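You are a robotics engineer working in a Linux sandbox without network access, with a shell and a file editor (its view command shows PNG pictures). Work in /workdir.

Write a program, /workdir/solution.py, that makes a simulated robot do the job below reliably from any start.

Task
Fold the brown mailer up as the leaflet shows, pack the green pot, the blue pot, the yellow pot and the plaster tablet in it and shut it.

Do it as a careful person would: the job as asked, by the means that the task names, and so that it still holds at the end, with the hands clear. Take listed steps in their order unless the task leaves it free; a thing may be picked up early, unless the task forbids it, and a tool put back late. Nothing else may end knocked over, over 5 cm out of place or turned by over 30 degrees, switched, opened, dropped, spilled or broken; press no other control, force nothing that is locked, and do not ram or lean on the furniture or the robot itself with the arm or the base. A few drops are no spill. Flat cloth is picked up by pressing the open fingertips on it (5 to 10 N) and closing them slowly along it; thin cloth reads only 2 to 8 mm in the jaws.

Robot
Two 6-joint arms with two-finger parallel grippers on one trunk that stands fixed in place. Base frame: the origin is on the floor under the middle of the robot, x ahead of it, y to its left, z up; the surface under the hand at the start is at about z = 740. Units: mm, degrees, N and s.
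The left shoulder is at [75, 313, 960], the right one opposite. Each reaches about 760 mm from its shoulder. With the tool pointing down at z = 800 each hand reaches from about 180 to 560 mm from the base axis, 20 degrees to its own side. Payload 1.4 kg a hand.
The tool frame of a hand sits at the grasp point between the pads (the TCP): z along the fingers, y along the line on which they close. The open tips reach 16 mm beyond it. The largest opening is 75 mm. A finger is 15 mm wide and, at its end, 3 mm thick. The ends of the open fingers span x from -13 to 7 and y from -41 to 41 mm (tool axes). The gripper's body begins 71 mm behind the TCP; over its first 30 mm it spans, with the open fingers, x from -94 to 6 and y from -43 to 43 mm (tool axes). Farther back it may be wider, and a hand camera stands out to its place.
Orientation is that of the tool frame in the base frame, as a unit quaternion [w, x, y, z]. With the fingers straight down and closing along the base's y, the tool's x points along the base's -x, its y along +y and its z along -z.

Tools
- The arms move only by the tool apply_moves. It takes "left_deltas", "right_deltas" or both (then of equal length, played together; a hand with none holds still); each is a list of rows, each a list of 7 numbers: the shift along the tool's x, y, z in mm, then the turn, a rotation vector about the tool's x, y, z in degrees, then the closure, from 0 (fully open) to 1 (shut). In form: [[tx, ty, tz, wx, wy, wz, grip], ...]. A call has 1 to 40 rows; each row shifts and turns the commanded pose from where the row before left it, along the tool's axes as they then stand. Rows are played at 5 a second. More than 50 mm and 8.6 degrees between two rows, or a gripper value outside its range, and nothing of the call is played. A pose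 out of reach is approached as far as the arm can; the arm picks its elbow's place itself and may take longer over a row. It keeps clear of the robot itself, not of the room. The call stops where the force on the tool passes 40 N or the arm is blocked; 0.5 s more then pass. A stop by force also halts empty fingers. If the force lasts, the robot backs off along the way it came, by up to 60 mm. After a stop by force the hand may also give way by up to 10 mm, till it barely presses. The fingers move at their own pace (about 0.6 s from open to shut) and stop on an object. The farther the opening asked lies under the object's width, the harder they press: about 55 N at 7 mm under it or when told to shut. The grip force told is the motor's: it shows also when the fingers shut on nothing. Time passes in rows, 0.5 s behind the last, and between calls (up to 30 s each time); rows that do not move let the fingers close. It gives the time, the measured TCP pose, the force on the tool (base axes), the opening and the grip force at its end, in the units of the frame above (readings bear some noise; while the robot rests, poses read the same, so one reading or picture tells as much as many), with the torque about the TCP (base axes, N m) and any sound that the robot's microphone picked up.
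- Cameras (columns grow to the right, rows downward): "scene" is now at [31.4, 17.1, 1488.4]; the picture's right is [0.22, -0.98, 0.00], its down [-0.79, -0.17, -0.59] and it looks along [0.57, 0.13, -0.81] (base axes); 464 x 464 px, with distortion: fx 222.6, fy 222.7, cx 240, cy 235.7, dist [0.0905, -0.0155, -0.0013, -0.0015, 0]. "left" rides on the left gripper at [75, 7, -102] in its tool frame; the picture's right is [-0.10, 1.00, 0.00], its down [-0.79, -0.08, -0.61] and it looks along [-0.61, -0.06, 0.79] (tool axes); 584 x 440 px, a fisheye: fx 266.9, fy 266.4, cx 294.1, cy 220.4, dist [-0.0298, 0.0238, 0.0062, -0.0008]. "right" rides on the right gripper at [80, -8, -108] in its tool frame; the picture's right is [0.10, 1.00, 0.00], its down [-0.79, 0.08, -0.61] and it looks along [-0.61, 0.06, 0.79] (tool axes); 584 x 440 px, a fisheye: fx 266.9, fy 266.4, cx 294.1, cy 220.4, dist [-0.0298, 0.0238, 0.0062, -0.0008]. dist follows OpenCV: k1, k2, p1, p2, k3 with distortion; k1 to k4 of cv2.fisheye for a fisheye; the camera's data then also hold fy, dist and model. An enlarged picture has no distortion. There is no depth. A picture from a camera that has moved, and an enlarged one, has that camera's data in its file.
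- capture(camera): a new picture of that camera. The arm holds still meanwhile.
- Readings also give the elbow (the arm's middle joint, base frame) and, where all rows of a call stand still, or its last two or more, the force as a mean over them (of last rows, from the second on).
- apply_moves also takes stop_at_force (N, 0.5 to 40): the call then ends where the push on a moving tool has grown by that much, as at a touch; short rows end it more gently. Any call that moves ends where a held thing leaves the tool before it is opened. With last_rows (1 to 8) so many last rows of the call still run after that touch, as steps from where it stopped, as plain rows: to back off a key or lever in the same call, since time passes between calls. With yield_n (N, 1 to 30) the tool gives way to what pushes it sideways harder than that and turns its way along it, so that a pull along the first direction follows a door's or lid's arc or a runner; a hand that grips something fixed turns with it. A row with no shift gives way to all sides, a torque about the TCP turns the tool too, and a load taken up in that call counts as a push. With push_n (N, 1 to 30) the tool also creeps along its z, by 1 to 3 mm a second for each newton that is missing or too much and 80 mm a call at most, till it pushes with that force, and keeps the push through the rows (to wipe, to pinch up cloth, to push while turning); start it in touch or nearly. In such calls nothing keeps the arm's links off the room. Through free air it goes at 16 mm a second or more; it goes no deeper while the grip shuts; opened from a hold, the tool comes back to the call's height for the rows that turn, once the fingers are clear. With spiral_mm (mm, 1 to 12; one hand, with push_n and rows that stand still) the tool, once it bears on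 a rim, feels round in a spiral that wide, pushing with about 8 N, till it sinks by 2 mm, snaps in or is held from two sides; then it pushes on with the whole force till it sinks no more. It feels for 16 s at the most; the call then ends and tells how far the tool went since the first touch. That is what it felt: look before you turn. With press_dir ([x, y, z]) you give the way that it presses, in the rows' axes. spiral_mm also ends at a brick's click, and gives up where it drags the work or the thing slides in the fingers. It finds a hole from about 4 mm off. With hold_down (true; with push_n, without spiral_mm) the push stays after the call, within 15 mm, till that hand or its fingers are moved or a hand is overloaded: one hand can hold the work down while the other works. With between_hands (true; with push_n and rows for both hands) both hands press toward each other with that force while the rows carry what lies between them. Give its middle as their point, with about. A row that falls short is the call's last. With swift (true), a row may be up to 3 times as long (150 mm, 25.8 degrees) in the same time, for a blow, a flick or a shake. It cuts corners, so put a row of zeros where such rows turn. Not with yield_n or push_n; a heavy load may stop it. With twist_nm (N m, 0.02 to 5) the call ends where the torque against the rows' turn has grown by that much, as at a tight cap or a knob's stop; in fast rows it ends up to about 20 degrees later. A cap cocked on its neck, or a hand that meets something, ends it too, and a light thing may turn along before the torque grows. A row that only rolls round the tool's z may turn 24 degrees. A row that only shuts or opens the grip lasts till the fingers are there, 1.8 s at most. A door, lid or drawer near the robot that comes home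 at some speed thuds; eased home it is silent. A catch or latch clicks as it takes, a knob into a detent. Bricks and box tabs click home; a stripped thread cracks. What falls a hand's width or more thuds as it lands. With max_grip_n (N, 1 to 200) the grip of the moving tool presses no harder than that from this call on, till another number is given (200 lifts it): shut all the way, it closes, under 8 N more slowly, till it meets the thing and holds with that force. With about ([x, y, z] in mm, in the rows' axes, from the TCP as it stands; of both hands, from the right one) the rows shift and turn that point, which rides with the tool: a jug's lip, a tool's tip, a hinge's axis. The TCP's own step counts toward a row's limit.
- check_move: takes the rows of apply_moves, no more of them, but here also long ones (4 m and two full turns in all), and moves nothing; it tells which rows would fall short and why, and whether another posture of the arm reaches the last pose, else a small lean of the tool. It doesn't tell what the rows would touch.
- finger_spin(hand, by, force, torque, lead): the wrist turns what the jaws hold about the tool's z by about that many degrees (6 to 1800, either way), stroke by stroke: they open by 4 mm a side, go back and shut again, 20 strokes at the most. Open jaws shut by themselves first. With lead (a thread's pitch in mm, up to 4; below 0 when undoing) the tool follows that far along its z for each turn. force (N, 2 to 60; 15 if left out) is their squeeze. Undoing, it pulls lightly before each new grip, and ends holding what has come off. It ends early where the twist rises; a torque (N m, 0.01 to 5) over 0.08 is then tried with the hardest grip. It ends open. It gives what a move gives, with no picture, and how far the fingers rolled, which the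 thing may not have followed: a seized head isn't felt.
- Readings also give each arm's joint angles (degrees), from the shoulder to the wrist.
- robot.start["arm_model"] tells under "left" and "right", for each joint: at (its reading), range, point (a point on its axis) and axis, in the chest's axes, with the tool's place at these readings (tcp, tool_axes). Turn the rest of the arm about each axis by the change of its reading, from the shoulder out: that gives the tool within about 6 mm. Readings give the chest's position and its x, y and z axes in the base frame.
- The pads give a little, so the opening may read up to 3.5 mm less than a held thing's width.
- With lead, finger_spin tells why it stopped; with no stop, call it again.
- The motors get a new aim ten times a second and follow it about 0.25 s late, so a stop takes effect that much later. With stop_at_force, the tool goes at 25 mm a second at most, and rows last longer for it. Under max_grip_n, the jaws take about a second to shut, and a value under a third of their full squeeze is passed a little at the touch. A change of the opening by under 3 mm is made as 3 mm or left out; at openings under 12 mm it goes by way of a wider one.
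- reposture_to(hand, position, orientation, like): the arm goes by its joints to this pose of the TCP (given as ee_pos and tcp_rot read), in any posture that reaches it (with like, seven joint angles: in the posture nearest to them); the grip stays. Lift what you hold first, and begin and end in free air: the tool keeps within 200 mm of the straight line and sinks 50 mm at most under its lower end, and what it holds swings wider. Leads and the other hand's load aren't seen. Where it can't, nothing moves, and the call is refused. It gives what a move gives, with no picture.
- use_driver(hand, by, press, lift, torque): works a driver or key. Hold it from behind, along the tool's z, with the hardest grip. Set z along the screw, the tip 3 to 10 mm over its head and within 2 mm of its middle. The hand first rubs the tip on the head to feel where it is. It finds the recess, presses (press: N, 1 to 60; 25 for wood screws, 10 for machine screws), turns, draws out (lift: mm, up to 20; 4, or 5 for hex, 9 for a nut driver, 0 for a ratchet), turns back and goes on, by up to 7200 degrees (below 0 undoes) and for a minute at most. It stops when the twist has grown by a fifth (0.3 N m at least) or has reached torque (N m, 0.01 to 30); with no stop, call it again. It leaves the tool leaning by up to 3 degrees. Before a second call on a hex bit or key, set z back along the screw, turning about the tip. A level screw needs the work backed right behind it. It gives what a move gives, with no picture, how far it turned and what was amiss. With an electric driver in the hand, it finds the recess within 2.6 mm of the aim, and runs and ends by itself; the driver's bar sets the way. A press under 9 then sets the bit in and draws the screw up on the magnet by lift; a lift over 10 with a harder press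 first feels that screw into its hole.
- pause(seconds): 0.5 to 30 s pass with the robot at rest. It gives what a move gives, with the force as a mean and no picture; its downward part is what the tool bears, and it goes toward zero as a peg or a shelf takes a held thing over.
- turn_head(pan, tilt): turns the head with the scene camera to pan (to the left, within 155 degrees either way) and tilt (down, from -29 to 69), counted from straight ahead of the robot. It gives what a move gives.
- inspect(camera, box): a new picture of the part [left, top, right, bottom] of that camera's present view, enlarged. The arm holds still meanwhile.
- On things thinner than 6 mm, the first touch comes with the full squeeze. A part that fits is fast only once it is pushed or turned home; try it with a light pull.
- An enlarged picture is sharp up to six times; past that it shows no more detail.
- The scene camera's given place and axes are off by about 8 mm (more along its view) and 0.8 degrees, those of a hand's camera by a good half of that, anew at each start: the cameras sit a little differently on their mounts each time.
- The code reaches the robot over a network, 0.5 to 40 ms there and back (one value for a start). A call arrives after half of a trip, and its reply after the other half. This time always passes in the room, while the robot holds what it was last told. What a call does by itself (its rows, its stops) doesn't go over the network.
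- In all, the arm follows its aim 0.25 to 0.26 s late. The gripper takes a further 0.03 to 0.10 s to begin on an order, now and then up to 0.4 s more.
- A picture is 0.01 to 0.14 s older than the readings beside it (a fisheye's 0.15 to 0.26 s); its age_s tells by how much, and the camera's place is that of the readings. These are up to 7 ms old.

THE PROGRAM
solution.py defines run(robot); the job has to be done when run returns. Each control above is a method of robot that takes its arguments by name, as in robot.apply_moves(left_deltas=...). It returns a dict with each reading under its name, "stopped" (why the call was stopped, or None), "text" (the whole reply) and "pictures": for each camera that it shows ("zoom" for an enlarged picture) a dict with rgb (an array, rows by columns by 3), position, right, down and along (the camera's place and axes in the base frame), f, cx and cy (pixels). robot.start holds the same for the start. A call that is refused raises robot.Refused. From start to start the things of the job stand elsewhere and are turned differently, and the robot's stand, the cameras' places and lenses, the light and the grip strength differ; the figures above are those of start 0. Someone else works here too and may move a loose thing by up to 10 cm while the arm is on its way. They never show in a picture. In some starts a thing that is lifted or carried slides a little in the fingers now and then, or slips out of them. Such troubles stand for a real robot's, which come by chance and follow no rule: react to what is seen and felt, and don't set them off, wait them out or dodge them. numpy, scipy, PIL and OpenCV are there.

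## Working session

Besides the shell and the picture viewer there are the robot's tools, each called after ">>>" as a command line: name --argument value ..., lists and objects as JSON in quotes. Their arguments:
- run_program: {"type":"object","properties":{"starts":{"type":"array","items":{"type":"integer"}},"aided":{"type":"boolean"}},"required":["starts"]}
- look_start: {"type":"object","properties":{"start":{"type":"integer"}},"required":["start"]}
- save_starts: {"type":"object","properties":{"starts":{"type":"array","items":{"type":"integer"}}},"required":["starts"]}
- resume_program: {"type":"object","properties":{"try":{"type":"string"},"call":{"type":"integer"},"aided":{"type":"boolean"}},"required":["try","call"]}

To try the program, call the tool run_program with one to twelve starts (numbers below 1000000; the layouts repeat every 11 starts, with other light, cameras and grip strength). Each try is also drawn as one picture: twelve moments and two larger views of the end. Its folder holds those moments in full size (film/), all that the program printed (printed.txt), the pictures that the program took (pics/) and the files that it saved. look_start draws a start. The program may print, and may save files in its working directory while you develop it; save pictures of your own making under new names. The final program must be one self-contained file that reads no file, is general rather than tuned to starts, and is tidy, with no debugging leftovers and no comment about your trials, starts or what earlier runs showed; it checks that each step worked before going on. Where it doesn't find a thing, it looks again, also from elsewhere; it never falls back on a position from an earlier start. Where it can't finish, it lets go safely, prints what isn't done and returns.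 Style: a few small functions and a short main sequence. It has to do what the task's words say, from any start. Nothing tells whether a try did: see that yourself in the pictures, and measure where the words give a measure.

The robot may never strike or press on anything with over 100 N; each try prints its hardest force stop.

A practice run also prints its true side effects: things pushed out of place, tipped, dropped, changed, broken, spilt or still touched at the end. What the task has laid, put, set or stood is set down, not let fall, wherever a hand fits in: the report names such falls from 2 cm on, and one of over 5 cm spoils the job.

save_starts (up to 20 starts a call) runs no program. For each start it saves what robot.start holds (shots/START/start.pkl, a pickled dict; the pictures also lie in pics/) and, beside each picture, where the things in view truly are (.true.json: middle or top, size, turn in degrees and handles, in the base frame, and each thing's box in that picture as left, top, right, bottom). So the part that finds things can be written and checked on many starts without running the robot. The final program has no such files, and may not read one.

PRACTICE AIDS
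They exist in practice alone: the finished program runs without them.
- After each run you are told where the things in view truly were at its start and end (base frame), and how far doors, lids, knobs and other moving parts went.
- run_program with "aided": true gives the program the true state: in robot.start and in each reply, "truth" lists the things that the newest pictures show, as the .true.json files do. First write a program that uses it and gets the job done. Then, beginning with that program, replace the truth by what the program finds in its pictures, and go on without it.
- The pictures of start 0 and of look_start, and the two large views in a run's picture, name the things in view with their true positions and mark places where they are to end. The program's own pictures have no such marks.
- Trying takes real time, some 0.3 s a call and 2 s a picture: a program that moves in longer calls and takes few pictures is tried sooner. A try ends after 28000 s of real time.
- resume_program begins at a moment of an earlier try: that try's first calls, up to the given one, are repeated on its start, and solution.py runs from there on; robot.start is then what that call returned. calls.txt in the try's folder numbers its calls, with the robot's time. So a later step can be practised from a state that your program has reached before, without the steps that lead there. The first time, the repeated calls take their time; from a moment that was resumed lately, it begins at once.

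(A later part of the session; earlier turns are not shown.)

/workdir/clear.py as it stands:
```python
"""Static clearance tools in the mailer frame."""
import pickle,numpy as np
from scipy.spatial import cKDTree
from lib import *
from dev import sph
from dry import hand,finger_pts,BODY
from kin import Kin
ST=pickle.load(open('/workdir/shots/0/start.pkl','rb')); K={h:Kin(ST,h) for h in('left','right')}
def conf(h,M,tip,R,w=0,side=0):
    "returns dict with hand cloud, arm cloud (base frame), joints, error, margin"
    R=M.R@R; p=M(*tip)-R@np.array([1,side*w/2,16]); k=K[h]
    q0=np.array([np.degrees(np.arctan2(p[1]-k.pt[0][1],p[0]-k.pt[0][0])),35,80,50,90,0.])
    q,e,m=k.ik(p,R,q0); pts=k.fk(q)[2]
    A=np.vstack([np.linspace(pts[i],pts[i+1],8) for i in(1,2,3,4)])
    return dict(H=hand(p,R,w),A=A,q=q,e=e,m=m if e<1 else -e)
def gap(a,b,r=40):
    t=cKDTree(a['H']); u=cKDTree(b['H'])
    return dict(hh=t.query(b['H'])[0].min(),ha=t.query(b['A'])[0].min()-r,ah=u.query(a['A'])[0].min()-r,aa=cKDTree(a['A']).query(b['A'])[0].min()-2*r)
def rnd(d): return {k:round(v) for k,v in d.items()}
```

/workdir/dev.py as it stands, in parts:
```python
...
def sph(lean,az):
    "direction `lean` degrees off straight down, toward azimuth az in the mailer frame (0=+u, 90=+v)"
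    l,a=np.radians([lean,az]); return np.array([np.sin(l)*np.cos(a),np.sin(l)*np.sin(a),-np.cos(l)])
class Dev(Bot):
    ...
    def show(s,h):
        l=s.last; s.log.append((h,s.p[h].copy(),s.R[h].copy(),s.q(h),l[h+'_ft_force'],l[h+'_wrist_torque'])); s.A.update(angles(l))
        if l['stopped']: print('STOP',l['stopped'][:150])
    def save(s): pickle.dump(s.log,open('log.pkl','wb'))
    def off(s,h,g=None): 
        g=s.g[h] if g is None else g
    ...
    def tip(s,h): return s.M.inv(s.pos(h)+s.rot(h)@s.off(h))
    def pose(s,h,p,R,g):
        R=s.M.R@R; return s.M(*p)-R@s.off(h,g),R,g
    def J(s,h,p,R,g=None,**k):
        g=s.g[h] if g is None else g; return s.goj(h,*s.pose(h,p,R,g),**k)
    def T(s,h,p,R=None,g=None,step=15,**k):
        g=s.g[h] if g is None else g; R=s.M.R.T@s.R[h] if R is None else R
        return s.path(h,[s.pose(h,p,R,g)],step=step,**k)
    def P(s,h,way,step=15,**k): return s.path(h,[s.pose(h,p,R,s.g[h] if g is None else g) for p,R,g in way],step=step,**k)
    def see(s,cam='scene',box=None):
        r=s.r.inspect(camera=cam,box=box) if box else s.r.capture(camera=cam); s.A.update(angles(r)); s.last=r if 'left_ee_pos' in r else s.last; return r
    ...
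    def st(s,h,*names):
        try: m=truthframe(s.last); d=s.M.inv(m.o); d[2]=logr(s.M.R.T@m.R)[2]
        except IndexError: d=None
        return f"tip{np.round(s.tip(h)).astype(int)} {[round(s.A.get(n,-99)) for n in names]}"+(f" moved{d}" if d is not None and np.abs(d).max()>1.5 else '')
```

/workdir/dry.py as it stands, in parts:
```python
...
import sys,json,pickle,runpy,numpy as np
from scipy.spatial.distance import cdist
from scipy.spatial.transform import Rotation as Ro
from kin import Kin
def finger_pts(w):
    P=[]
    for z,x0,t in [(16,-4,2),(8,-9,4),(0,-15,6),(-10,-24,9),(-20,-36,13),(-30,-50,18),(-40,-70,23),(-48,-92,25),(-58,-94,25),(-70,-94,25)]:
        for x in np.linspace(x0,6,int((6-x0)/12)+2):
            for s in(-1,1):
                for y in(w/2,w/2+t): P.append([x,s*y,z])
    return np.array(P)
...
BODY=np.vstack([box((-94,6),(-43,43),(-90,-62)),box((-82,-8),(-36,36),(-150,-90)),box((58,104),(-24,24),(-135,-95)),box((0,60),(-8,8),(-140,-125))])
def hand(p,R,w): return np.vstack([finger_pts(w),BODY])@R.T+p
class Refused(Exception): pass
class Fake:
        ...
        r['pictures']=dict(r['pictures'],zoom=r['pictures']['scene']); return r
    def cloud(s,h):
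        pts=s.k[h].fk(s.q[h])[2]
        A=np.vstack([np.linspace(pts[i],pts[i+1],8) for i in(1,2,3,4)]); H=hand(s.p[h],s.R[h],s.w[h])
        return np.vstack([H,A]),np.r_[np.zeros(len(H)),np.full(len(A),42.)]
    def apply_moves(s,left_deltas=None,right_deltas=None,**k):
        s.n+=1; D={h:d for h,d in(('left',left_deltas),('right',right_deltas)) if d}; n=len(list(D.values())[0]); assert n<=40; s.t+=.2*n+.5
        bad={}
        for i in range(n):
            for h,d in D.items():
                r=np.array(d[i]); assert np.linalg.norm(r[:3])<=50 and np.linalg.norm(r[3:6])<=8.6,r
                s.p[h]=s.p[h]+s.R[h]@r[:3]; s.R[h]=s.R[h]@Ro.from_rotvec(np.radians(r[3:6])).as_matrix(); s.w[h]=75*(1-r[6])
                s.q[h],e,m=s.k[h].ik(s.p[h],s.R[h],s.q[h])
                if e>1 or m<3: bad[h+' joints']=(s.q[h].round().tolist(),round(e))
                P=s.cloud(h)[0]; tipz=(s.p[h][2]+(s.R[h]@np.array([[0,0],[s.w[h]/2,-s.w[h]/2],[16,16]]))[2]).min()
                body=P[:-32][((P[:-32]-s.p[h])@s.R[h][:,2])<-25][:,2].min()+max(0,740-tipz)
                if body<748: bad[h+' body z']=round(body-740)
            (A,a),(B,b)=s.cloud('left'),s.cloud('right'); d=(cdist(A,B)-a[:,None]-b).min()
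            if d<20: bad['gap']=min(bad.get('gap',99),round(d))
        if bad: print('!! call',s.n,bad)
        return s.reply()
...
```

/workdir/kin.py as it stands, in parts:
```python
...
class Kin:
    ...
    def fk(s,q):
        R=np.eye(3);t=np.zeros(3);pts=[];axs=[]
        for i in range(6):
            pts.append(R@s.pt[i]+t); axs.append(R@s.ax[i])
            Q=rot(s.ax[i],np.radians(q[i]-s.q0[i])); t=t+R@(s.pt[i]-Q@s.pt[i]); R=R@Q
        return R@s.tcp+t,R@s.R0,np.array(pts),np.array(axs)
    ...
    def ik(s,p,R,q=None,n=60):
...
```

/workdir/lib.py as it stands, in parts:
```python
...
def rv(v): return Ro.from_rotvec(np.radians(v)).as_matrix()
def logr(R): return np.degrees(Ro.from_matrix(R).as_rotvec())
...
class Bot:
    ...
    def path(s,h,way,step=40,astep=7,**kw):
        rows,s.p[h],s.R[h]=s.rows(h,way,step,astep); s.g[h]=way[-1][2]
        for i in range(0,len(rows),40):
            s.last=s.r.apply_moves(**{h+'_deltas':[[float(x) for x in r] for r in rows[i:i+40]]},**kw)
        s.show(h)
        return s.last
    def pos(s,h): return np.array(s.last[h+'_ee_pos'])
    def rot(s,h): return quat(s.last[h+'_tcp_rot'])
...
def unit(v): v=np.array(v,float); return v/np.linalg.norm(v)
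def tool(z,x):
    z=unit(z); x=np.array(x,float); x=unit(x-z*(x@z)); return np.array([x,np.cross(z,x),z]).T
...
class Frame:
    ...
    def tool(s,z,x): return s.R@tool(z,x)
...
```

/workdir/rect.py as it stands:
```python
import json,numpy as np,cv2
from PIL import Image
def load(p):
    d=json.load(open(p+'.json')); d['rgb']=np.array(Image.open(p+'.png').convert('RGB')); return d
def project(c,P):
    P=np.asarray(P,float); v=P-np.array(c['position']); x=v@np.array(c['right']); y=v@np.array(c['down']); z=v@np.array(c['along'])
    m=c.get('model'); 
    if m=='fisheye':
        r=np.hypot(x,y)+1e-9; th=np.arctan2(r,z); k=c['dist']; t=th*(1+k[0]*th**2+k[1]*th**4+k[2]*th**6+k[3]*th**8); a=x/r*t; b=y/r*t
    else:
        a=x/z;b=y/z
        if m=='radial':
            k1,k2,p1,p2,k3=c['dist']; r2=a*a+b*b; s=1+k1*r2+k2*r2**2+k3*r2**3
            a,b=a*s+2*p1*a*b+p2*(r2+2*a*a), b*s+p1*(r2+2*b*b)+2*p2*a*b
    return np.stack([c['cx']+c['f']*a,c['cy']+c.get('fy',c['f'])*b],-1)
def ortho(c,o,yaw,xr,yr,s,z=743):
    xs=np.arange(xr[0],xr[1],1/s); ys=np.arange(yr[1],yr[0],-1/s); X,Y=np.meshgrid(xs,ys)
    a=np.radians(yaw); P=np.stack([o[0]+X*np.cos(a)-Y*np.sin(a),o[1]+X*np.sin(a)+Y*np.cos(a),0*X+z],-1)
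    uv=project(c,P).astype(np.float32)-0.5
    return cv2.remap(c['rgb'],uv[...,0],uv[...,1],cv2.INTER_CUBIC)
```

View /workdir/runs/012_start0/film.png

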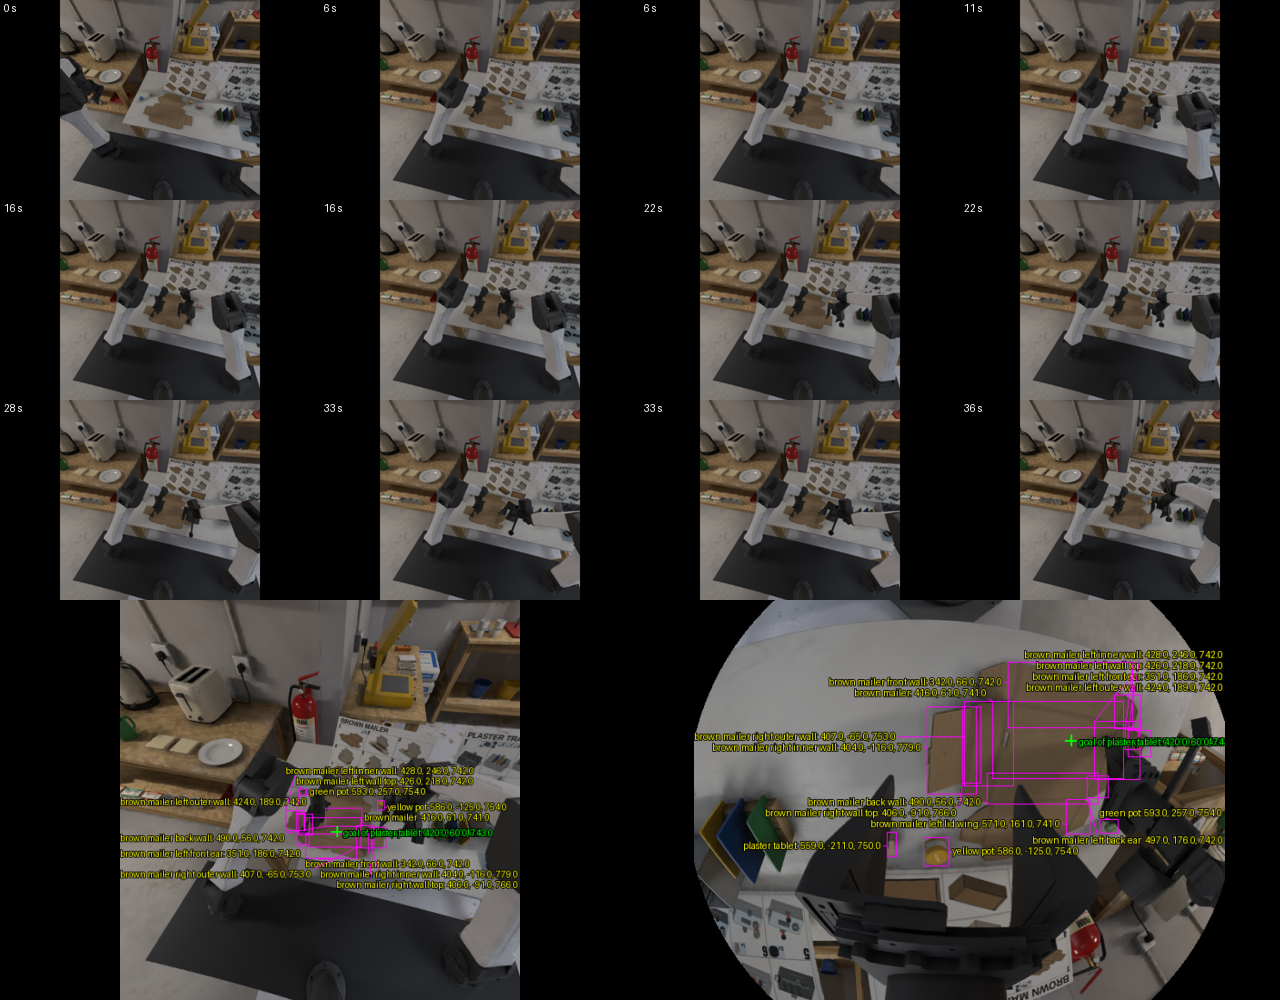

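```bash
cd /workdir && python3 - <<'E'
s=open('dry.py').read()
s=s.replace("""H=hand(s.p[h],s.R[h],s.w[h])
        return np.vstack([H,A]),np.r_[np.zeros(len(H)),np.full(len(A),42.)]""","""H=hand(s.p[h],s.R[h],s.w[h])
        up=[0,0,max(0,740-H[:,2].min())]
        return np.vstack([H,A])+up,np.r_[np.zeros(len(H)),np.full(len(A),38.)]""").replace("if d<20: bad['gap']=min(bad.get('gap',99),round(d))","if d<12: bad['gap']=min(bad.get('gap',99),round(d))")
s=s.replace("body=P[:-32][((P[:-32]-s.p[h])@s.R[h][:,2])<-25][:,2].min()+max(0,740-tipz)","H=hand(s.p[h],s.R[h],s.w[h]); body=H[((H-s.p[h])@s.R[h][:,2])<-25][:,2].min()+max(0,740-tipz)")
open('dry.py','w').write(s)
E
cat >> dev.py <<'E'
def spin(a): return [np.cos(np.radians(a)),np.sin(np.radians(a)),0]
E
cat > solution.py <<'E'
import sys,os; sys.path.insert(0,'/workdir')
from dev import *
def run(robot):
    b=Dev(robot); L,R='left','right'
    RL=tool(sph(22,-35),spin(215))
    b.J(L,(-15,10,70),RL,1); b.T(L,(-15,10,8)); b.T(L,(-12,8,-55)); print('holder',b.tip(L))
    def RR(tilt,roll): return rv([tilt,0,0])@rv([0,roll,0])@tool([0,0,-1],[1,0,0])
    b.side[R]=-np.sign(RR(12,0)[2,1]); U=55
    b.J(R,(U+30,-150,70),RR(12,0),.6); b.T(R,(U,-112,30)); b.see(R)
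    b.T(R,(U,-112,-8)); z0=b.tip(R)[2]; print('z0',z0)
    b.T(R,(U,-100+32,z0-8)); print(b.st(R,'front'))
    for z,v,tl,ro in ((10,-68,12,0),(20,-68,12,12),(26,-67,14,25),(32,-66,28,25),(36,-62,45,25)):
        b.T(R,(U,v,z0+z),RR(tl,ro)); print(b.st(R,'front'))
    b.see(R)
    def arc(a,r=38,l=18):
        a=np.radians(a); return (U,-49-r*np.cos(a)+l*np.sin(a),2+r*np.sin(a)+l*np.cos(a))
    for a in range(50,171,20):
        b.T(R,arc(a),RR(45,25),.7); print(a,b.st(R,'front'))
    b.see(R)
    def back():
        b.P(R,[(arc(a),RR(45,25),None) for a in range(130,20,-20)]); print('rest',b.st(R,'front'))
    def forth():
        b.P(R,[(arc(a),RR(45,25),None) for a in range(50,171,20)]); print('max',b.st(R,'front'))
    back(); forth(); back(); forth(); robot.pause(seconds=20); back()
    b.T(R,(U,-130,90)); print(b.st(R,'front')); b.see(R)
    b.save()
E
python3 dry.py 0
```

```text
calls 30 time 36
```

>>> run_program --starts '[0]' --aided true

```text
start 0: the program ran to its end; ended at 58 s after 30 calls; force stops 0; side effects: post box is still touched; picture: runs/014_start0/film.png
truly, at the start (base frame, mm): brown mailer middle [416.0, 61.0, 741.0], turned -94.0 degrees; green pot middle [593.0, 257.0, 754.0], turned 108.0 degrees; brown mailer inside top [420.0, 60.0, 743.0], turned -94.0 degrees; blue pot middle [528.0, 335.0, 754.0], turned 101.0 degrees; yellow pot middle [586.0, -125.0, 754.0], turned 15.0 degrees; plaster tablet middle [559.0, -211.0, 750.0], turned -95.0 degrees; tall blue weir middle [500.0, -400.0, 784.0], turned -90.0 degrees; middle yellow weir middle [500.0, -440.0, 779.0], turned -90.0 degrees; trap lid middle [388.0, -595.0, 753.0], turned -90.0 degrees; low green weir middle [500.0, -360.0, 774.0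], turned -90.0 degrees; trap tank middle [570.0, -609.0, 792.0], turned -90.0 degrees; brown mailer left inner wall middle [428.0, 246.0, 741.0], turned to 0.0 degrees (shut 90.0, open 0.0); brown mailer right inner wall middle [404.0, -125.0, 741.0], turned to 0.0 degrees (shut 90.0, open 0.0); brown mailer left wall top middle [426.0, 218.0, 741.0], turned to 0.0 degrees (shut 90.0, open 0.0); plate middle [680.0, 690.0, 831.0], turned 90.0 degrees; brown mailer left front ear middle [351.0, 186.0, 741.0], turned to -0.0 degrees (shut 90.0, open 0.0)
truly, at the end (base frame, mm): brown mailer middle [416.0, 60.0, 741.0], turned -94.0 degrees; brown mailer inside top [420.0, 60.0, 743.0], turned -94.0 degrees; blue pot middle [528.0, 335.0, 754.0], turned 101.0 degrees; yellow pot middle [586.0, -125.0, 754.0], turned 15.0 degrees; plaster tablet middle [559.0, -211.0, 750.0], turned -95.0 degrees; brown mailer back wall middle [490.0, 55.0, 741.0], turned to 0.0 degrees (shut 90.0, open 0.0); brown mailer front wall middle [342.0, 65.0, 741.0], turned to 0.0 degrees (shut 90.0, open 0.0); brown mailer left outer wall middle [424.0, 189.0, 742.0], turned to 0.0 degrees (shut 90.0, open 0.0); brown mailer left back ear middle [497.0, 176.0, 742.0], turned to 0.0 degrees (shut 90.0, open 0.0); brown mailer lid middle [563.0, 51.0, 742.0], turned to -0.0 degrees (shut 90.0, open 0.0); brown mailer left front ear middle [351.0, 186.0, 742.0], turned to 0.0 degrees (shut 90.0, open 0.0); brown mailer left wall top middle [426.0, 218.0, 742.0], turned to -0.0 degrees (shut 90.0, open 0.0); brown mailer left lid wing middle [571.0, 160.0, 741.0], turned to 0.0 degrees (shut 90.0, open 0.0); brown mailer right back ear middle [481.0, -65.0, 742.0], turned to 0.0 degrees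 (shut 90.0, open 0.0); brown mailer right outer wall middle [407.0, -69.0, 741.0], turned to 0.0 degrees (shut 90.0, open 0.0); brown mailer right front ear middle [335.0, -56.0, 742.0], turned to 0.0 degrees (shut 90.0, open 0.0)
truly, parts that move: brown mailer left inner wall turns from 90 (shut) to 0 (open) degrees: 0 at the start, 0 to 0 on the way, 0 at the end; brown mailer right inner wall turns from 90 (shut) to 0 (open) degrees: 0 at the start, 0 to 0 on the way, -0 at the end; brown mailer left wall top turns from 90 (shut) to 0 (open) degrees: 0 at the start, 0 to 0 on the way, -0 at the end; brown mailer left front ear turns from 90 (shut) to 0 (open) degrees: -0 at the start, -0 to -0 on the way, 0 at the end; brown mailer back wall turns from 90 (shut) to 0 (open) degrees: -0 at the start, -0 to -0 on the way, 0 at the end; brown mailer front wall turns from 90 (shut) to 0 (open) degrees: 0 at the start, 0 to 0 on the way, 0 at the end; brown mailer left outer wall turns from 90 (shut) to 0 (open) degrees: -0 at the start, -0 to -0 on the way, 0 at the end; brown mailer left back ear turns from 90 (shut) to 0 (open) degrees: 0 at the start, 0 to 0 on the way, 0 at the end
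holder [-14.   14.6   1.2]
z0 49.68269621895171
tip[121 -73  88] [0]
tip[122 -73 103] [0]
tip[121 -69 119] [0]
tip[120 -68 125] [0]
tip[121 -66 130] [0]
tip[122 -63 134] [0]
50 tip[120 -60  98] [0]
70 tip[128 -52  93] [0]
90 tip[129 -36  90] [0]
110 tip[132 -25  81] [0]
130 tip[133 -18  68] [0]
150 tip[132 -15  55] [0]
170 tip[129 -13  43] [0]
rest tip[120 -73  85] [0]
max tip[130 -13  43] [0]
rest tip[119 -73  87] [0]
max tip[130 -12  44] [0]
rest tip[120 -74  85] [0]
tip[ 115 -131  136] [0]
```

```bash
cd /workdir && cat runs/014_start0/calls.txt | cut -c1-200 | head -12; python3 - <<'E'
import pickle,numpy as np
from lib import *
from kin import Kin
st=pickle.load(open('shots/0/start.pkl','rb')); K={h:Kin(st,h) for h in('left','right')}
for h,p,R,q,F,T in pickle.load(open('runs/014_start0/log.pkl','rb'))[:9]:
    a,A=K[h].fk(q)[:2]; print(h,p,a-p,logr(A@R.T),q,F)
E
```

```text
1 4.8 s apply_moves
2 6.3 s apply_moves
3 7.8 s apply_moves
4 11.8 s apply_moves
5 12.5 s apply_moves
6 12.5 s capture
7 13.7 s apply_moves
8 15.2 s apply_moves
9 16.1 s apply_moves
10 17.1 s apply_moves
11 18.0 s apply_moves
12 19.1 s apply_moves
left [431.3  79.1 825. ] [0.1 3.1 4.3] [ 0.1 -0.4 -0.1] [ 25.4  55.9  58.1  71.1  68.9 -33.4] [-9.7, 3.8, 0.7]
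left [431.3  79.1 763. ] [3.7 0.4 8.3] [-0.2 -0.9 -0.1] [ 25.5  60.9  62.   61.6  68.9 -33.2] [0.2, -0.2, 1.7]
left [429.1  76.2 700. ] [ 6.2  1.4 56.2] [ 0.2 -0.5  1. ] [ 25.6  63.   61.6  60.   68.9 -31.9] [-5.9, 5.0, 18.5]
right [271.8 -13.1 828.8] [ 32.  -33.9  18.1] [ 0.7  1.6 -7.7] [ 53.4  27.4 102.1  45.7  99.2 -25.2] [-0.4, -1.1, 1.7]
right [311.8  14.2 788.8] [ -7.3 -61.3  54.2] [ 0.3  1.6 -7.7] [ 53.4  28.1 102.1  45.3  99.4 -25.3] [-1.8, -3.1, 0.6]
right [311.8  14.2 750.8] [ -5.7 -58.   57.2] [ 1.   1.1 -7.6] [ 53.5  31.9 105.1  37.7  99.4 -25.2] [0.4, 0.7, 2.9]
right [355.7  11.1 800.5] [ -9.2 -67.5  45.7] [-0.3  1.4 -7.7] [ 47.9  31.8  95.6  47.6  99.4 -30.9] [-1.6, 0.4, -2.3]
right [355.7  11.1 818.5] [ -9.  -68.3  42.9] [-0.8  1.8 -7.8] [ 47.8  31.   93.2  51.4  99.4 -30.9] [-0.4, -0.4, -5.4]
right [355.5   7.7 828.3] [ -5.9 -66.4  48.9] [-0.8  1.1 -8.2] [ 44.9  20.4 104.3  40.   93.  -34.6] [4.4, 5.7, 0.1]
```

```bash
cd /workdir && cp solution.py exp_front.py && cat > solution.py <<'E'
import sys,os; sys.path.insert(0,'/workdir')
from dev import *
def run(robot):
    b=Dev(robot); L,R='left','right'; b.M=Frame(416,61,-94)
    def RR(tilt,roll): return rv([tilt,0,0])@rv([0,roll,0])@tool([0,0,-1],[1,0,0])
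    b.side[R]=-np.sign(RR(12,0)[2,1]); U=55
    b.J(R,(U+30,-150,70),RR(12,0),.6); print(b.last['text']); print(b.last.keys())
    b.p[R]=b.pos(R); b.R[R]=b.rot(R)
    rows=b.rows(R,[b.pose(R,(U,-112,30),RR(12,0),.6)],15)[0]
    r=robot.check_move(right_deltas=[[float(x) for x in r] for r in rows]); print(r['text']); print(r.keys())
E
```

```text
(no output)
```

>>> resume_program --try "014_start0" --call 3 --aided true

```text
start 0: the program ran to its end; ended at 12 s after 2 calls; force stops 0; side effects: post box is still touched; picture: runs/015_start0/film.png
truly, at the start (base frame, mm): brown mailer middle [416.0, 61.0, 741.0], turned -94.0 degrees; green pot middle [593.0, 257.0, 754.0], turned 108.0 degrees; brown mailer inside top [420.0, 60.0, 743.0], turned -94.0 degrees; blue pot middle [528.0, 335.0, 754.0], turned 101.0 degrees; yellow pot middle [586.0, -125.0, 754.0], turned 15.0 degrees; plaster tablet middle [559.0, -211.0, 750.0], turned -95.0 degrees; tall blue weir middle [500.0, -400.0, 784.0], turned -90.0 degrees; middle yellow weir middle [500.0, -440.0, 779.0], turned -90.0 degrees; trap lid middle [388.0, -595.0, 753.0], turned -90.0 degrees; low green weir middle [500.0, -360.0, 774.0], turned -90.0 degrees; trap tank middle [570.0, -609.0, 792.0], turned -90.0 degrees; brown mailer left inner wall middle [428.0, 246.0, 741.0], turned to 0.0 degrees (shut 90.0, open 0.0); brown mailer right inner wall middle [404.0, -125.0, 741.0], turned to 0.0 degrees (shut 90.0, open 0.0); brown mailer left wall top middle [426.0, 218.0, 741.0], turned to 0.0 degrees (shut 90.0, open 0.0); plate middle [680.0, 690.0, 831.0], turned 90.0 degrees; brown mailer left front ear middle [351.0, 186.0, 741.0], turned to -0.0 degrees (shut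 90.0, open 0.0)
truly, at the end (base frame, mm): brown mailer middle [416.0, 61.0, 741.0], turned -94.0 degrees; green pot middle [593.0, 257.0, 754.0], turned 108.0 degrees; brown mailer inside top [420.0, 60.0, 743.0], turned -94.0 degrees; yellow pot middle [586.0, -125.0, 754.0], turned 15.0 degrees; plaster tablet middle [559.0, -211.0, 750.0], turned -95.0 degrees; brown mailer back wall middle [490.0, 56.0, 741.0], turned to 0.0 degrees (shut 90.0, open 0.0); brown mailer front wall middle [342.0, 65.0, 741.0], turned to 0.0 degrees (shut 90.0, open 0.0); brown mailer right front ear middle [335.0, -55.0, 742.0], turned to 0.0 degrees (shut 90.0, open 0.0); brown mailer left outer wall middle [424.0, 189.0, 741.0], turned to 0.0 degrees (shut 90.0, open 0.0); brown mailer left back ear middle [497.0, 176.0, 741.0], turned to 0.0 degrees (shut 90.0, open 0.0); brown mailer lid middle [563.0, 51.0, 742.0], turned to -0.0 degrees (shut 90.0, open 0.0); brown mailer left front ear middle [351.0, 186.0, 741.0], turned to 0.0 degrees (shut 90.0, open 0.0); brown mailer left wall top middle [426.0, 218.0, 742.0], turned to -0.0 degrees (shut 90.0, open 0.0); brown mailer right outer wall middle [407.0, -68.0, 741.0], turned to 0.0 degrees (shut 90.0, open 0.0); brown mailer right wall top middle [405.0, -97.0, 742.0], turned to -0.0 degrees (shut 90.0, open 0.0); brown mailer left lid wing middle [571.0, 161.0, 742.0], turned to 0.0 degrees (shut 90.0, open 0.0)
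truly, parts that move: brown mailer left inner wall turns from 90 (shut) to 0 (open) degrees: 0 at the start, 0 to 0 on the way, 0 at the end; brown mailer right inner wall turns from 90 (shut) to 0 (open) degrees: 0 at the start, 0 to 0 on the way, 0 at the end; brown mailer left wall top turns from 90 (shut) to 0 (open) degrees: 0 at the start, 0 to 0 on the way, -0 at the end; brown mailer left front ear turns from 90 (shut) to 0 (open) degrees: -0 at the start, -0 to -0 on the way, 0 at the end; brown mailer back wall turns from 90 (shut) to 0 (open) degrees: -0 at the start, -0 to -0 on the way, 0 at the end; brown mailer front wall turns from 90 (shut) to 0 (open) degrees: 0 at the start, 0 to 0 on the way, 0 at the end; brown mailer left outer wall turns from 90 (shut) to 0 (open) degrees: -0 at the start, -0 to -0 on the way, 0 at the end; brown mailer left back ear turns from 90 (shut) to 0 (open) degrees: 0 at the start, 0 to 0 on the way, 0 at the end
clock: 11.8
left_ee_pos: [435.7, 78.1, 756.4]
left_tcp_rot: [-0.029, 0.464, 0.865, -0.186]
left_ft_force: [-5.1, 5.2, 19.4]
left_wrist_torque: [0.2, 0.06, -0.09]
left_grip_width: 0.0
left_finger_force: 41.9
left_joint angles: [25.5, 63.0, 0.0, 61.6, 60.0, 68.7, -31.9]
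left_elbow: [290.0, 190.1, 1079.9]
right_ee_pos: [305.2, -45.4, 848.3]
right_tcp_rot: [0.065, -0.628, 0.772, -0.069]
right_ft_force: [0.2, -0.3, 1.5]
right_wrist_torque: [0.02, 0.07, 0.03]
right_grip_width: 30.4
right_finger_force: 0.0
right_joint angles: [53.6, 27.2, 0.0, 102.1, 45.4, 99.5, -25.1]
right_elbow: [144.0, -187.2, 1194.9]
right hand out of reach, approached as far as the arm can: row 17 (row 17: the arm would meet the other arm; short by 19.0 mm and 3.0 degrees)
right joints allow a turn about the tool's z of: [150.0, -90.0]
chest position: [-0.4, 0.0, 959.8]
chest axes: [[1.0, 0.0, 0.0002], [0.0, 1.0, 0.0], [-0.0002, 0.0, 1.0]]
head pan, tilt: [12.5, 54.0]
dict_keys(['stopped', 'text', 'clock', 'left_ee_pos', 'left_tcp_rot', 'left_ft_force', 'left_wrist_torque', 'left_grip_width', 'left_finger_force', 'left_joint angles', 'left_elbow', 'right_ee_pos', 'right_tcp_rot', 'right_ft_force', 'right_wrist_torque', 'right_grip_width', 'right_finger_force', 'right_joint angles', 'right_elbow', 'right hand out of reach, approached as far as the arm can', "right joints allow a turn about the tool's z of", 'chest position', 'chest axes', 'head pan, tilt', 'truth', 'pictures'])
right hand would fall short: row 1, 2, 3, 4, 5, 6 (row 1: the arm would meet the other arm; short by 13.0 mm and 1.0 degrees; another posture of the arm reaches the last pose)
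dict_keys(['stopped', 'text', 'right hand would fall short', 'truth', 'pictures'])
```

```bash
cd /workdir && python3 - <<'E'
s=open('dev.py').read()
s=s.replace("""        if l['stopped']: print('STOP',l['stopped'][:150])""","""        if l['stopped']: print('STOP',l['stopped'][:150])
        for k in l:
            if 'out of reach' in k: print('SHORT',k[:5],l[k][:120]); s.p[h]=s.pos(h); s.R[h]=s.rot(h); s.short=True""")
open('dev.py','w').write(s)
E
cat > solution.py <<'E'
import sys,os,re; sys.path.insert(0,'/workdir')
from dev import *
from clear import conf,gap
def run(robot):
    b=Dev(robot); L,R='left','right'; b.M=M=Frame(400,0,-90); rng=np.random.default_rng(1); out=[]
    def rand(h,c,lean):
        while 1:
            Rm=tool(sph(rng.uniform(0,lean),rng.uniform(0,360)),spin(rng.uniform(0,360))); p=np.array(c)+rng.uniform(-1,1,3)*[40,50,20]; w=rng.choice([0,0,75])
            k=conf(h,M,p,Rm,w)
            if k['m']>8 and k['H'][:,2].min()>800: return p,Rm,w,k
    b.J(R,(330,-60,200),tool([0,0,-1],spin(-60)),1)
    for i in range(22):
        p,Rm,w,kl=rand(L,(-30,0,110),45); b.J(L,p,Rm,1-w/75); ql=b.q(L); n=0
        while n<16:
            p2,R2,w2,kr=rand(R,p+[30,0,0],55); d=unit([1,rng.uniform(-1,.6),rng.uniform(-.1,.5)])
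            cs=[conf(R,M,p2+d*t,R2,w2) for t in range(300,-31,-30)]
            gs=[min(gap(kl,c).values()) for c in cs]
            ok=[j for j,g in enumerate(gs) if g>90]
            if not ok or min(gs)>0 or min(c['m'] for c in cs)<4: continue
            t0=300-30*max(ok); P0,Q0,g=b.pose(R,p2+d*t0,R2,1-w2/75); k=b.k[R]
            q0=b.q(R); q1=k.ik(P0,Q0,q0)[0]; way=[k.fk(q0+(q1-q0)*j/5)[:2] for j in range(1,5)]+[(P0-M.R@d*6*j,Q0) for j in range(36)]
            rows=[]; a,A=b.p[R],b.R[R]
            for c,C in way: rows.append([*map(float,A.T@(c-a)),*map(float,logr(A.T@C)),float(g)]); a,A=c,C
            n+=1
            try: r=robot.check_move(right_deltas=rows)
            except robot.Refused as e: print(e); continue
            m=re.search(r'\(row (\d+): ([^;]*); short by ([\d.]+)',r['text'])
            if not m: print(r['text'][:80]); continue
            j=int(m[1])-1
            if j>5 and 'other arm' in m[2]: out.append((ql,w,k.ik(*way[j-1],q1)[0],k.ik(*way[j],q1)[0],w2,float(m[3])))
            else: print(j,m[2])
    pickle.dump(out,open('/workdir/guard.pkl','wb')); print(len(out))
E
```

```text
(no output)
```

>>> run_program --starts '[0]' --aided true

```text
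start 0: the program ran to its end; ended at 150 s after 375 calls; force stops 0; side effects: none; picture: runs/016_start0/film.png
truly, at the start (base frame, mm): brown mailer middle [416.0, 61.0, 741.0], turned -94.0 degrees; green pot middle [593.0, 257.0, 754.0], turned 108.0 degrees; brown mailer inside top [420.0, 60.0, 743.0], turned -94.0 degrees; blue pot middle [528.0, 335.0, 754.0], turned 101.0 degrees; yellow pot middle [586.0, -125.0, 754.0], turned 15.0 degrees; plaster tablet middle [559.0, -211.0, 750.0], turned -95.0 degrees; tall blue weir middle [500.0, -400.0, 784.0], turned -90.0 degrees; middle yellow weir middle [500.0, -440.0, 779.0], turned -90.0 degrees; trap lid middle [388.0, -595.0, 753.0], turned -90.0 degrees; low green weir middle [500.0, -360.0, 774.0], turned -90.0 degrees; trap tank middle [570.0, -609.0, 792.0], turned -90.0 degrees; brown mailer left inner wall middle [428.0, 246.0, 741.0], turned to 0.0 degrees (shut 90.0, open 0.0); brown mailer right inner wall middle [404.0, -125.0, 741.0], turned to 0.0 degrees (shut 90.0, open 0.0); brown mailer left wall top middle [426.0, 218.0, 741.0], turned to 0.0 degrees (shut 90.0, open 0.0); plate middle [680.0, 690.0, 831.0], turned 90.0 degrees; brown mailer left front ear middle [351.0, 186.0, 741.0], turned to -0.0 degrees (shut 90.0, open 0.0)
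truly, at the end (base frame, mm): brown mailer middle [416.0, 61.0, 741.0], turned -94.0 degrees; green pot middle [593.0, 257.0, 754.0], turned 108.0 degrees; brown mailer inside top [420.0, 60.0, 743.0], turned -94.0 degrees; blue pot middle [528.0, 335.0, 754.0], turned 101.0 degrees; yellow pot middle [586.0, -125.0, 754.0], turned 15.0 degrees; plaster tablet middle [559.0, -211.0, 750.0], turned -95.0 degrees; brown mailer front wall middle [342.0, 66.0, 741.0], turned to 0.0 degrees (shut 90.0, open 0.0); brown mailer right front ear middle [335.0, -55.0, 741.0], turned to -0.0 degrees (shut 90.0, open 0.0); brown mailer right outer wall middle [407.0, -68.0, 741.0], turned to -0.0 degrees (shut 90.0, open 0.0); brown mailer right wall top middle [406.0, -97.0, 741.0], turned to 0.0 degrees (shut 90.0, open 0.0); brown mailer back wall middle [490.0, 56.0, 741.0], turned to -0.0 degrees (shut 90.0, open 0.0); brown mailer right back ear middle [481.0, -65.0, 741.0], turned to 0.0 degrees (shut 90.0, open 0.0); brown mailer right inner wall middle [404.0, -125.0, 741.0], turned to 0.0 degrees (shut 90.0, open 0.0); brown mailer left front ear middle [351.0, 186.0, 741.0], turned to -0.0 degrees (shut 90.0, open 0.0); brown mailer left outer wall middle [424.0, 189.0, 741.0], turned to -0.0 degrees (shut 90.0, open 0.0); brown mailer lid middle [563.0, 51.0, 741.0], turned to -0.0 degrees (shut 90.0, open 0.0)
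truly, parts that move: brown mailer left inner wall turns from 90 (shut) to 0 (open) degrees: 0 at the start, 0 to 0 on the way, 0 at the end; brown mailer right inner wall turns from 90 (shut) to 0 (open) degrees: 0 at the start, 0 to 0 on the way, 0 at the end; brown mailer left wall top turns from 90 (shut) to 0 (open) degrees: 0 at the start, 0 to 0 on the way, 0 at the end; brown mailer left front ear turns from 90 (shut) to 0 (open) degrees: -0 at the start, -0 to -0 on the way, -0 at the end; brown mailer right wall top turns from 90 (shut) to 0 (open) degrees: 0 at the start, 0 to 0 on the way, 0 at the end; brown mailer right outer wall turns from 90 (shut) to 0 (open) degrees: -0 at the start, -0 to -0 on the way, -0 at the end; brown mailer right front ear turns from 90 (shut) to 0 (open) degrees: -0 at the start, -0 to -0 on the way, -0 at the end; brown mailer right back ear turns from 90 (shut) to 0 (open) degrees: 0 at the start, 0 to 0 on the way, 0 at the end
every row is in reach
every row is in reach
2 the arm would meet the other arm
every row is in reach
every row is in reach
every row is in reach
every row is in reach
2 the arm would meet the other arm
every row is in reach
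every row is in reach
every row is in reach
every row is in reach
every row is in reach
every row is in reach
4 the arm would meet the robot's body
every row is in reach
4 the arm would meet the robot's body
every row is in reach
every row is in reach
every row is in reach
every row is in reach
every row is in reach
every row is in reach
every row is in reach
every row is in reach
every row is in reach
every row is in reach
every row is in reach
every row is in reach
every row is in reach
every row is in reach
every row is in reach
every row is in reach
every row is in reach
every row is in reach
every row is in reach
every row is in reach
every row is in reach
every row is in reach
every row is in reach
every row is in reach
every row is in reach
every row is in reach
4 the arm would meet the robot's body
every row is in reach
every row is in reach
every row is in reach
every row is in reach
every row is in reach
every row is in reach
every row is in reach
every row is in reach
every row is in reach
4 the arm would meet the robot's body
every row is in reach
3 the arm would meet the robot's body
every row is in reach
3 the arm would meet the robot's body
1 the arm would meet the other arm
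every row is in reach
every row is in reach
every row is in reach
every row is in reach
4 the arm would meet the robot's body
every row is in reach
4 the arm would meet the robot's body
286
```

```bash
cd /workdir && cat > t2.py <<'E'
from clear import *
D=pickle.load(open('guard.pkl','rb'))
def parts(h,q,w):
    p,R,pts,_=K[h].fk(q); F=finger_pts(w)@R.T+p; B=BODY@R.T+p
    cam=BODY[:,0]>7
    return dict(fin=F,body=B[~cam],cam=B[cam],fore=np.linspace(pts[2],pts[3],20),w1=np.linspace(pts[3],pts[4],8),w2=np.linspace(pts[4],pts[5],6),ax=np.linspace(pts[5],pts[5]+R[:,2]*60,8))
rows=[]
for ql,w,q0,q1,w2,sh in D:
    a=parts('left',ql,w); b=parts('right',(q0+q1)/2,w2); rad=dict(fin=0,body=0,cam=0,fore=38,w1=38,w2=38,ax=35)
    d={(i,j):cKDTree(a[i]).query(b[j])[0].min()-rad[i]-rad[j] for i in a for j in b}
    k=min(d,key=d.get); rows.append((tuple(sorted(k)),d[k],sh))
import collections
g=collections.defaultdict(list)
for k,d,sh in rows: g[k].append(d)
for k in sorted(g): print(k,len(g[k]),np.percentile(g[k],[0,10,50,90,100]).round())
print(np.percentile([r[2] for r in rows],[0,10,50,90,100]))
E
python3 t2.py
```

```text
('ax', 'body') 32 [-33. -29. -11.   1.   7.]
('ax', 'cam') 29 [-34. -32. -29.  -6.  -0.]
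('ax', 'fin') 32 [-34. -32. -12.  -3.   2.]
('body', 'body') 28 [ 1.  2.  9. 22. 28.]
('body', 'cam') 11 [ 1.  2.  3.  5. 15.]
('body', 'fin') 21 [ 2.  2.  4. 13. 19.]
('body', 'w1') 21 [-6. -3.  7. 24. 32.]
('body', 'w2') 4 [-25. -19.  -3.   2.   3.]
('cam', 'cam') 7 [ 1.  1.  2.  8. 16.]
('cam', 'fin') 2 [2. 2. 5. 7. 8.]
('cam', 'w1') 14 [-32. -24.  -6.  15.  17.]
('cam', 'w2') 37 [-36. -34. -28.  -6.  -1.]
('fin', 'fin') 12 [ 0.  1.  2.  4. 21.]
('fin', 'w1') 1 [12. 12. 12. 12. 12.]
('fin', 'w2') 2 [-5. -3.  6. 15. 18.]
('fore', 'w1') 2 [-7. -3. 14. 31. 35.]
('w1', 'w1') 29 [ 5.  9. 18. 27. 30.]
('w1', 'w2') 2 [13. 13. 15. 16. 16.]
[3. 4. 6. 8. 9.]
```

```bash
cd /workdir && cat > t2.py <<'E'
from clear import *
from scipy.optimize import least_squares
D=pickle.load(open('guard.pkl','rb'))
def geo(h,q): p,R,pts,_=K[h].fk(q); return p,R,pts
GL=[geo('left',d[0]) for d in D]; GR=[geo('right',(d[2]+d[3])/2) for d in D]
WL=np.array([d[1] for d in D])/2.; WR=np.array([d[4] for d in D])/2.
print('pts in tool frame',(GL[0][2]-GL[0][0])@GL[0][1])
def pack(G): return [np.array([g[i] for g in G]) for i in range(3)]
GL,GR=pack(GL),pack(GR)
def seg(a,b,c,d):
    u=b-a;v=d-c;w=a-c;A=(u*u).sum(-1)+1e-9;B=(u*v).sum(-1);C=(v*v).sum(-1)+1e-9;Dd=(u*w).sum(-1);E=(v*w).sum(-1)
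    s=np.clip((B*E-C*Dd)/(A*C-B*B+1e-6),0,1); t=np.clip((B*s+E)/C,0,1); s=np.clip((B*t-Dd)/A,0,1)
    return np.linalg.norm(w+s[...,None]*u-t[...,None]*v,axis=-1)
def caps(G,W,x):
    p,R,pts=G; T=lambda *v:p+np.einsum('nij,nj->ni',R,np.stack(np.broadcast_arrays(*v,W)[:3],-1).astype(float))
    C=[(pts[:,2],pts[:,3],x[0]),(pts[:,3],pts[:,4],x[1]),(pts[:,4],pts[:,5],x[2]),(T(x[3],0,x[4]),T(x[5],0,x[6]),x[7]),(T(x[8],0,x[9]),T(x[10],0,x[11]),x[12]),(T(x[13],-x[14],x[15]),T(x[13],x[14],x[15]),x[16])]
    return np.stack([c[0] for c in C],1),np.stack([c[1] for c in C],1),np.array([c[2] for c in C])
def f(x,full=False):
    a,b,r=caps(GL,WL,x); c,d,_=caps(GR,WR,x)
    m=(seg(a[:,:,None],b[:,:,None],c[:,None],d[:,None])-r[:,None]-r).reshape(len(a),-1)
    return m if full else m.min(1)
rng=np.random.default_rng(0); best=None
for i in range(25):
    x0=np.array([45,45,30,-44,-130,-44,-80,40,-44,-70,0,0,15,-44,20,-70,25.])+rng.normal(0,7,17)
    r=least_squares(f,x0,loss='soft_l1',f_scale=3)
    if best is None or r.cost<best.cost: best=r
print(best.x,np.percentile(f(best.x),[0,5,25,50,75,95,100]))
import collections
print(collections.Counter(tuple(sorted(divmod(int(k),6))) for k in f(best.x,True).argmin(1)))
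E
python3 t2.py
```

```text
pts in tool frame [[ 221.3 -292.3 -184.4]
 [ 218.  -258.2 -214.4]
 [ 178.   -51.3 -373.4]
 [ -13.2   26.2 -228.2]
 [ -69.6   30.  -166.3]
 [ -44.     0.  -131. ]]
[    20.6     45.9      7.3     74.6   -130.    -105.2    -97.3      3.3  -5546.7    -11.  916921.7  -2051.4      2.6    -36.2    -96.8    -79.7      3. ] [-26.4  -8.7  -3.7  -0.    3.7  12.2  27.9]
Counter({(1, 1): 111, (4, 4): 43, (4, 5): 30, (1, 3): 26, (1, 5): 16, (3, 5): 16, (5, 5): 13, (3, 3): 13, (3, 4): 7, (1, 4): 5, (0, 1): 3, (2, 5): 2, (2, 4): 1})
```

```bash
cd /workdir && python3 - <<'E'
s=open('dry.py').read()
a=s.index('    def cloud'); b=s.index('    def apply_moves')
s=s[:a]+'''    def cloud(s,h):
        P,r=envelope(s.p[h],s.R[h],s.w[h],s.k[h].fk(s.q[h])[2]); return P+[0,0,max(0,740-P[:,2].min())],r
'''+s[b:]
s=s.replace("class Refused","""def envelope(p,R,w,pts):
    F=finger_pts(w); H=hand(p,R,w); A=[np.linspace(pts[i],pts[i+1],n) for i,n in((1,8),(2,14),(3,6),(4,4))]
    return np.vstack([H]+A),np.r_[np.full(len(F),7.),np.where(BODY[:,0]>7,7.,14.),np.full(28,54.),np.full(4,25.)]
class Refused""").replace("if d<12: bad","if d<0: bad")
open('dry.py','w').write(s)
s=open('clear.py').read()
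s=s.replace("from dry import hand,","from scipy.spatial.distance import cdist\nfrom dry import envelope,hand,").replace("return dict(H=","return dict(E=envelope(p,R,w,pts),H=")
s+='''def egap(a,b):
    (A,r),(B,s)=a['E'],b['E']; return (cdist(A,B)-r[:,None]-s).min()
from dev import spin
'''
open('clear.py','w').write(s)
E
cat > t1.py <<'E'
from clear import *
def RR(tilt,roll): return rv([tilt,0,0])@rv([0,roll,0])@tool([0,0,-1],[1,0,0])
s=-np.sign(RR(12,0)[2,1])
for M in (Frame(416,61,-94),Frame(370,0,-90),Frame(440,0,-90),Frame(400,0,-60)):
 for U,r0 in ((40,0),(40,15),(70,0)):
  P=[conf('right',M,p,RR(t,r),w,s) for p,t,r,w in (((U,-100,0),12,r0,30),((U,-90,15),14,r0+25,30),((U,-50,40),45,25,30),((U,-10,22),45,25,22))]
  out=[]
  for u in(-40,-15,10):
    for lean,az in [(l,a) for l in(15,25,35) for a in(-60,-30,0)]:
      for sp in range(150,301,30):
        c=conf('left',M,(u,10,3),tool(sph(lean,az),spin(sp)))
        if c['m']<5 or c['H'][:,2].min()<741: continue
        out.append((round(min(egap(c,p) for p in P)),u,lean,az,sp,round(c['m'])))
  print(M.o,U,r0,[round(c['m']) for c in P]);
  for u in(-40,-15,10): print('   ',[o for o in sorted(out,key=lambda o:-o[0]) if o[1]==u][:3])
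E
python3 t1.py
```

```text
[416.  61. 740.] 40 0 [50, 58, 45, 50]
    [(42, -40, 35, -30, 240, 21), (28, -40, 25, -30, 240, 29), (21, -40, 25, -30, 210, 31)]
    [(25, -15, 35, -30, 240, 22), (15, -15, 25, -30, 210, 31), (7, -15, 25, -30, 240, 28)]
    [(4, 10, 35, -30, 240, 22), (2, 10, 25, -30, 210, 30), (-10, 10, 15, -30, 210, 33)]
[416.  61. 740.] 40 15 [69, 45, 45, 50]
    [(50, -40, 35, -30, 240, 21), (35, -40, 25, -30, 240, 29), (32, -40, 35, 0, 270, 54)]
    [(33, -15, 35, -30, 240, 22), (18, -15, 25, -30, 240, 28), (15, -15, 25, -30, 210, 31)]
    [(18, 10, 35, -30, 240, 22), (5, 10, 25, -30, 240, 28), (2, 10, 25, -30, 210, 30)]
[416.  61. 740.] 70 0 [55, 52, 39, 43]
    [(47, -40, 35, -30, 240, 21), (38, -40, 35, 0, 270, 54), (35, -40, 25, -30, 240, 29)]
    [(42, -15, 35, -30, 240, 22), (33, -15, 25, -30, 240, 28), (21, -15, 25, -30, 210, 31)]
    [(29, 10, 35, -30, 240, 22), (18, 10, 25, -30, 210, 30), (11, 10, 25, -30, 240, 28)]
[370.   0. 740.] 40 0 [61, 37, 24, 29]
    [(42, -40, 35, -60, 210, 5), (42, -40, 35, -30, 240, 40), (32, -40, 25, -60, 240, 17)]
    [(25, -15, 35, -30, 240, 40), (18, -15, 25, -60, 210, 15), (15, -15, 25, -30, 210, 42)]
    [(7, 10, 25, -60, 240, 7), (6, 10, 25, -60, 210, 10), (4, 10, 35, -30, 240, 40)]
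[370.   0. 740.] 40 15 [46, 26, 24, 29]
    [(50, -40, 35, -30, 240, 40), (42, -40, 35, -60, 210, 5), (35, -40, 25, -60, 240, 17)]
    [(33, -15, 35, -30, 240, 40), (20, -15, 25, -60, 240, 14), (18, -15, 25, -60, 210, 15)]
    [(18, 10, 35, -30, 240, 40), (11, 10, 25, -60, 240, 7), (6, 10, 25, -60, 210, 10)]
[370.   0. 740.] 70 0 [54, 32, 18, 24]
    [(51, -40, 35, -60, 210, 5), (47, -40, 35, -30, 240, 40), (46, -40, 25, -60, 240, 17)]
    [(42, -15, 35, -30, 240, 40), (36, -15, 25, -60, 240, 14), (33, -15, 25, -60, 210, 15)]
    [(29, 10, 35, -30, 240, 40), (21, 10, 25, -60, 210, 10), (18, 10, 25, -30, 210, 40)]
[440.   0. 740.] 40 0 [60, 50, 34, 41]
    [(42, -40, 35, -30, 240, 17), (28, -40, 25, -30, 240, 22), (21, -40, 25, -30, 210, 25)]
    [(25, -15, 35, -30, 240, 13), (15, -15, 25, -30, 210, 22), (7, -15, 25, -30, 240, 18)]
    [(-2, 10, 25, -30, 210, 16), (-17, 10, 15, 0, 210, 37), (-17, 10, 25, 0, 240, 48)]
[440.   0. 740.] 40 15 [58, 41, 34, 41]
    [(50, -40, 35, -30, 240, 17), (35, -40, 25, -30, 240, 22), (32, -40, 35, 0, 270, 55)]
    [(33, -15, 35, -30, 240, 13), (18, -15, 25, -30, 240, 18), (15, -15, 25, -30, 210, 22)]
    [(2, 10, 25, -30, 210, 16), (-7, 10, 25, 0, 240, 48), (-10, 10, 15, -30, 210, 14)]
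[440.   0. 740.] 70 0 [63, 46, 29, 36]
    [(47, -40, 35, -30, 240, 17), (38, -40, 35, 0, 270, 55), (35, -40, 25, -30, 240, 22)]
    [(42, -15, 35, -30, 240, 13), (33, -15, 25, -30, 240, 18), (21, -15, 25, -30, 210, 22)]
    [(18, 10, 25, -30, 210, 16), (0, 10, 15, -30, 210, 14), (-1, 10, 25, 0, 240, 48)]
[400.   0. 740.] 40 0 [44, 31, 27, 30]
    [(42, -40, 35, -60, 210, 38), (42, -40, 35, -30, 240, 56), (32, -40, 25, -60, 240, 41)]
    [(25, -15, 35, -60, 210, 35), (25, -15, 35, -30, 240, 57), (18, -15, 25, -60, 210, 36)]
    [(13, 10, 35, -60, 210, 30), (7, 10, 25, -60, 240, 32), (6, 10, 25, -60, 210, 31)]
[400.   0. 740.] 40 15 [36, 21, 27, 30]
    [(50, -40, 35, -30, 240, 56), (42, -40, 35, -60, 210, 38), (35, -40, 25, -60, 240, 41)]
    [(33, -15, 35, -30, 240, 57), (25, -15, 35, -60, 210, 35), (20, -15, 25, -60, 240, 37)]
    [(18, 10, 35, -30, 240, 57), (13, 10, 35, -60, 210, 30), (11, 10, 25, -60, 240, 32)]
[400.   0. 740.] 70 0 [39, 25, 25, 26]
    [(51, -40, 35, -60, 210, 38), (47, -40, 35, -30, 240, 56), (46, -40, 25, -60, 240, 41)]
    [(45, -15, 35, -60, 210, 35), (42, -15, 35, -30, 240, 57), (36, -15, 25, -60, 240, 37)]
    [(29, 10, 35, -60, 210, 30), (29, 10, 35, -30, 240, 57), (21, 10, 25, -60, 210, 31)]
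```

```bash
cd /workdir && sed -e 's/sph(22,-35),spin(215)/sph(28,-30),spin(230)/; s/U=55/U=45/' exp_front.py > solution.py && python3 dry.py 0
```

```text
!! call 8 {'gap': -3}
!! call 9 {'gap': -3}
calls 30 time 37
```

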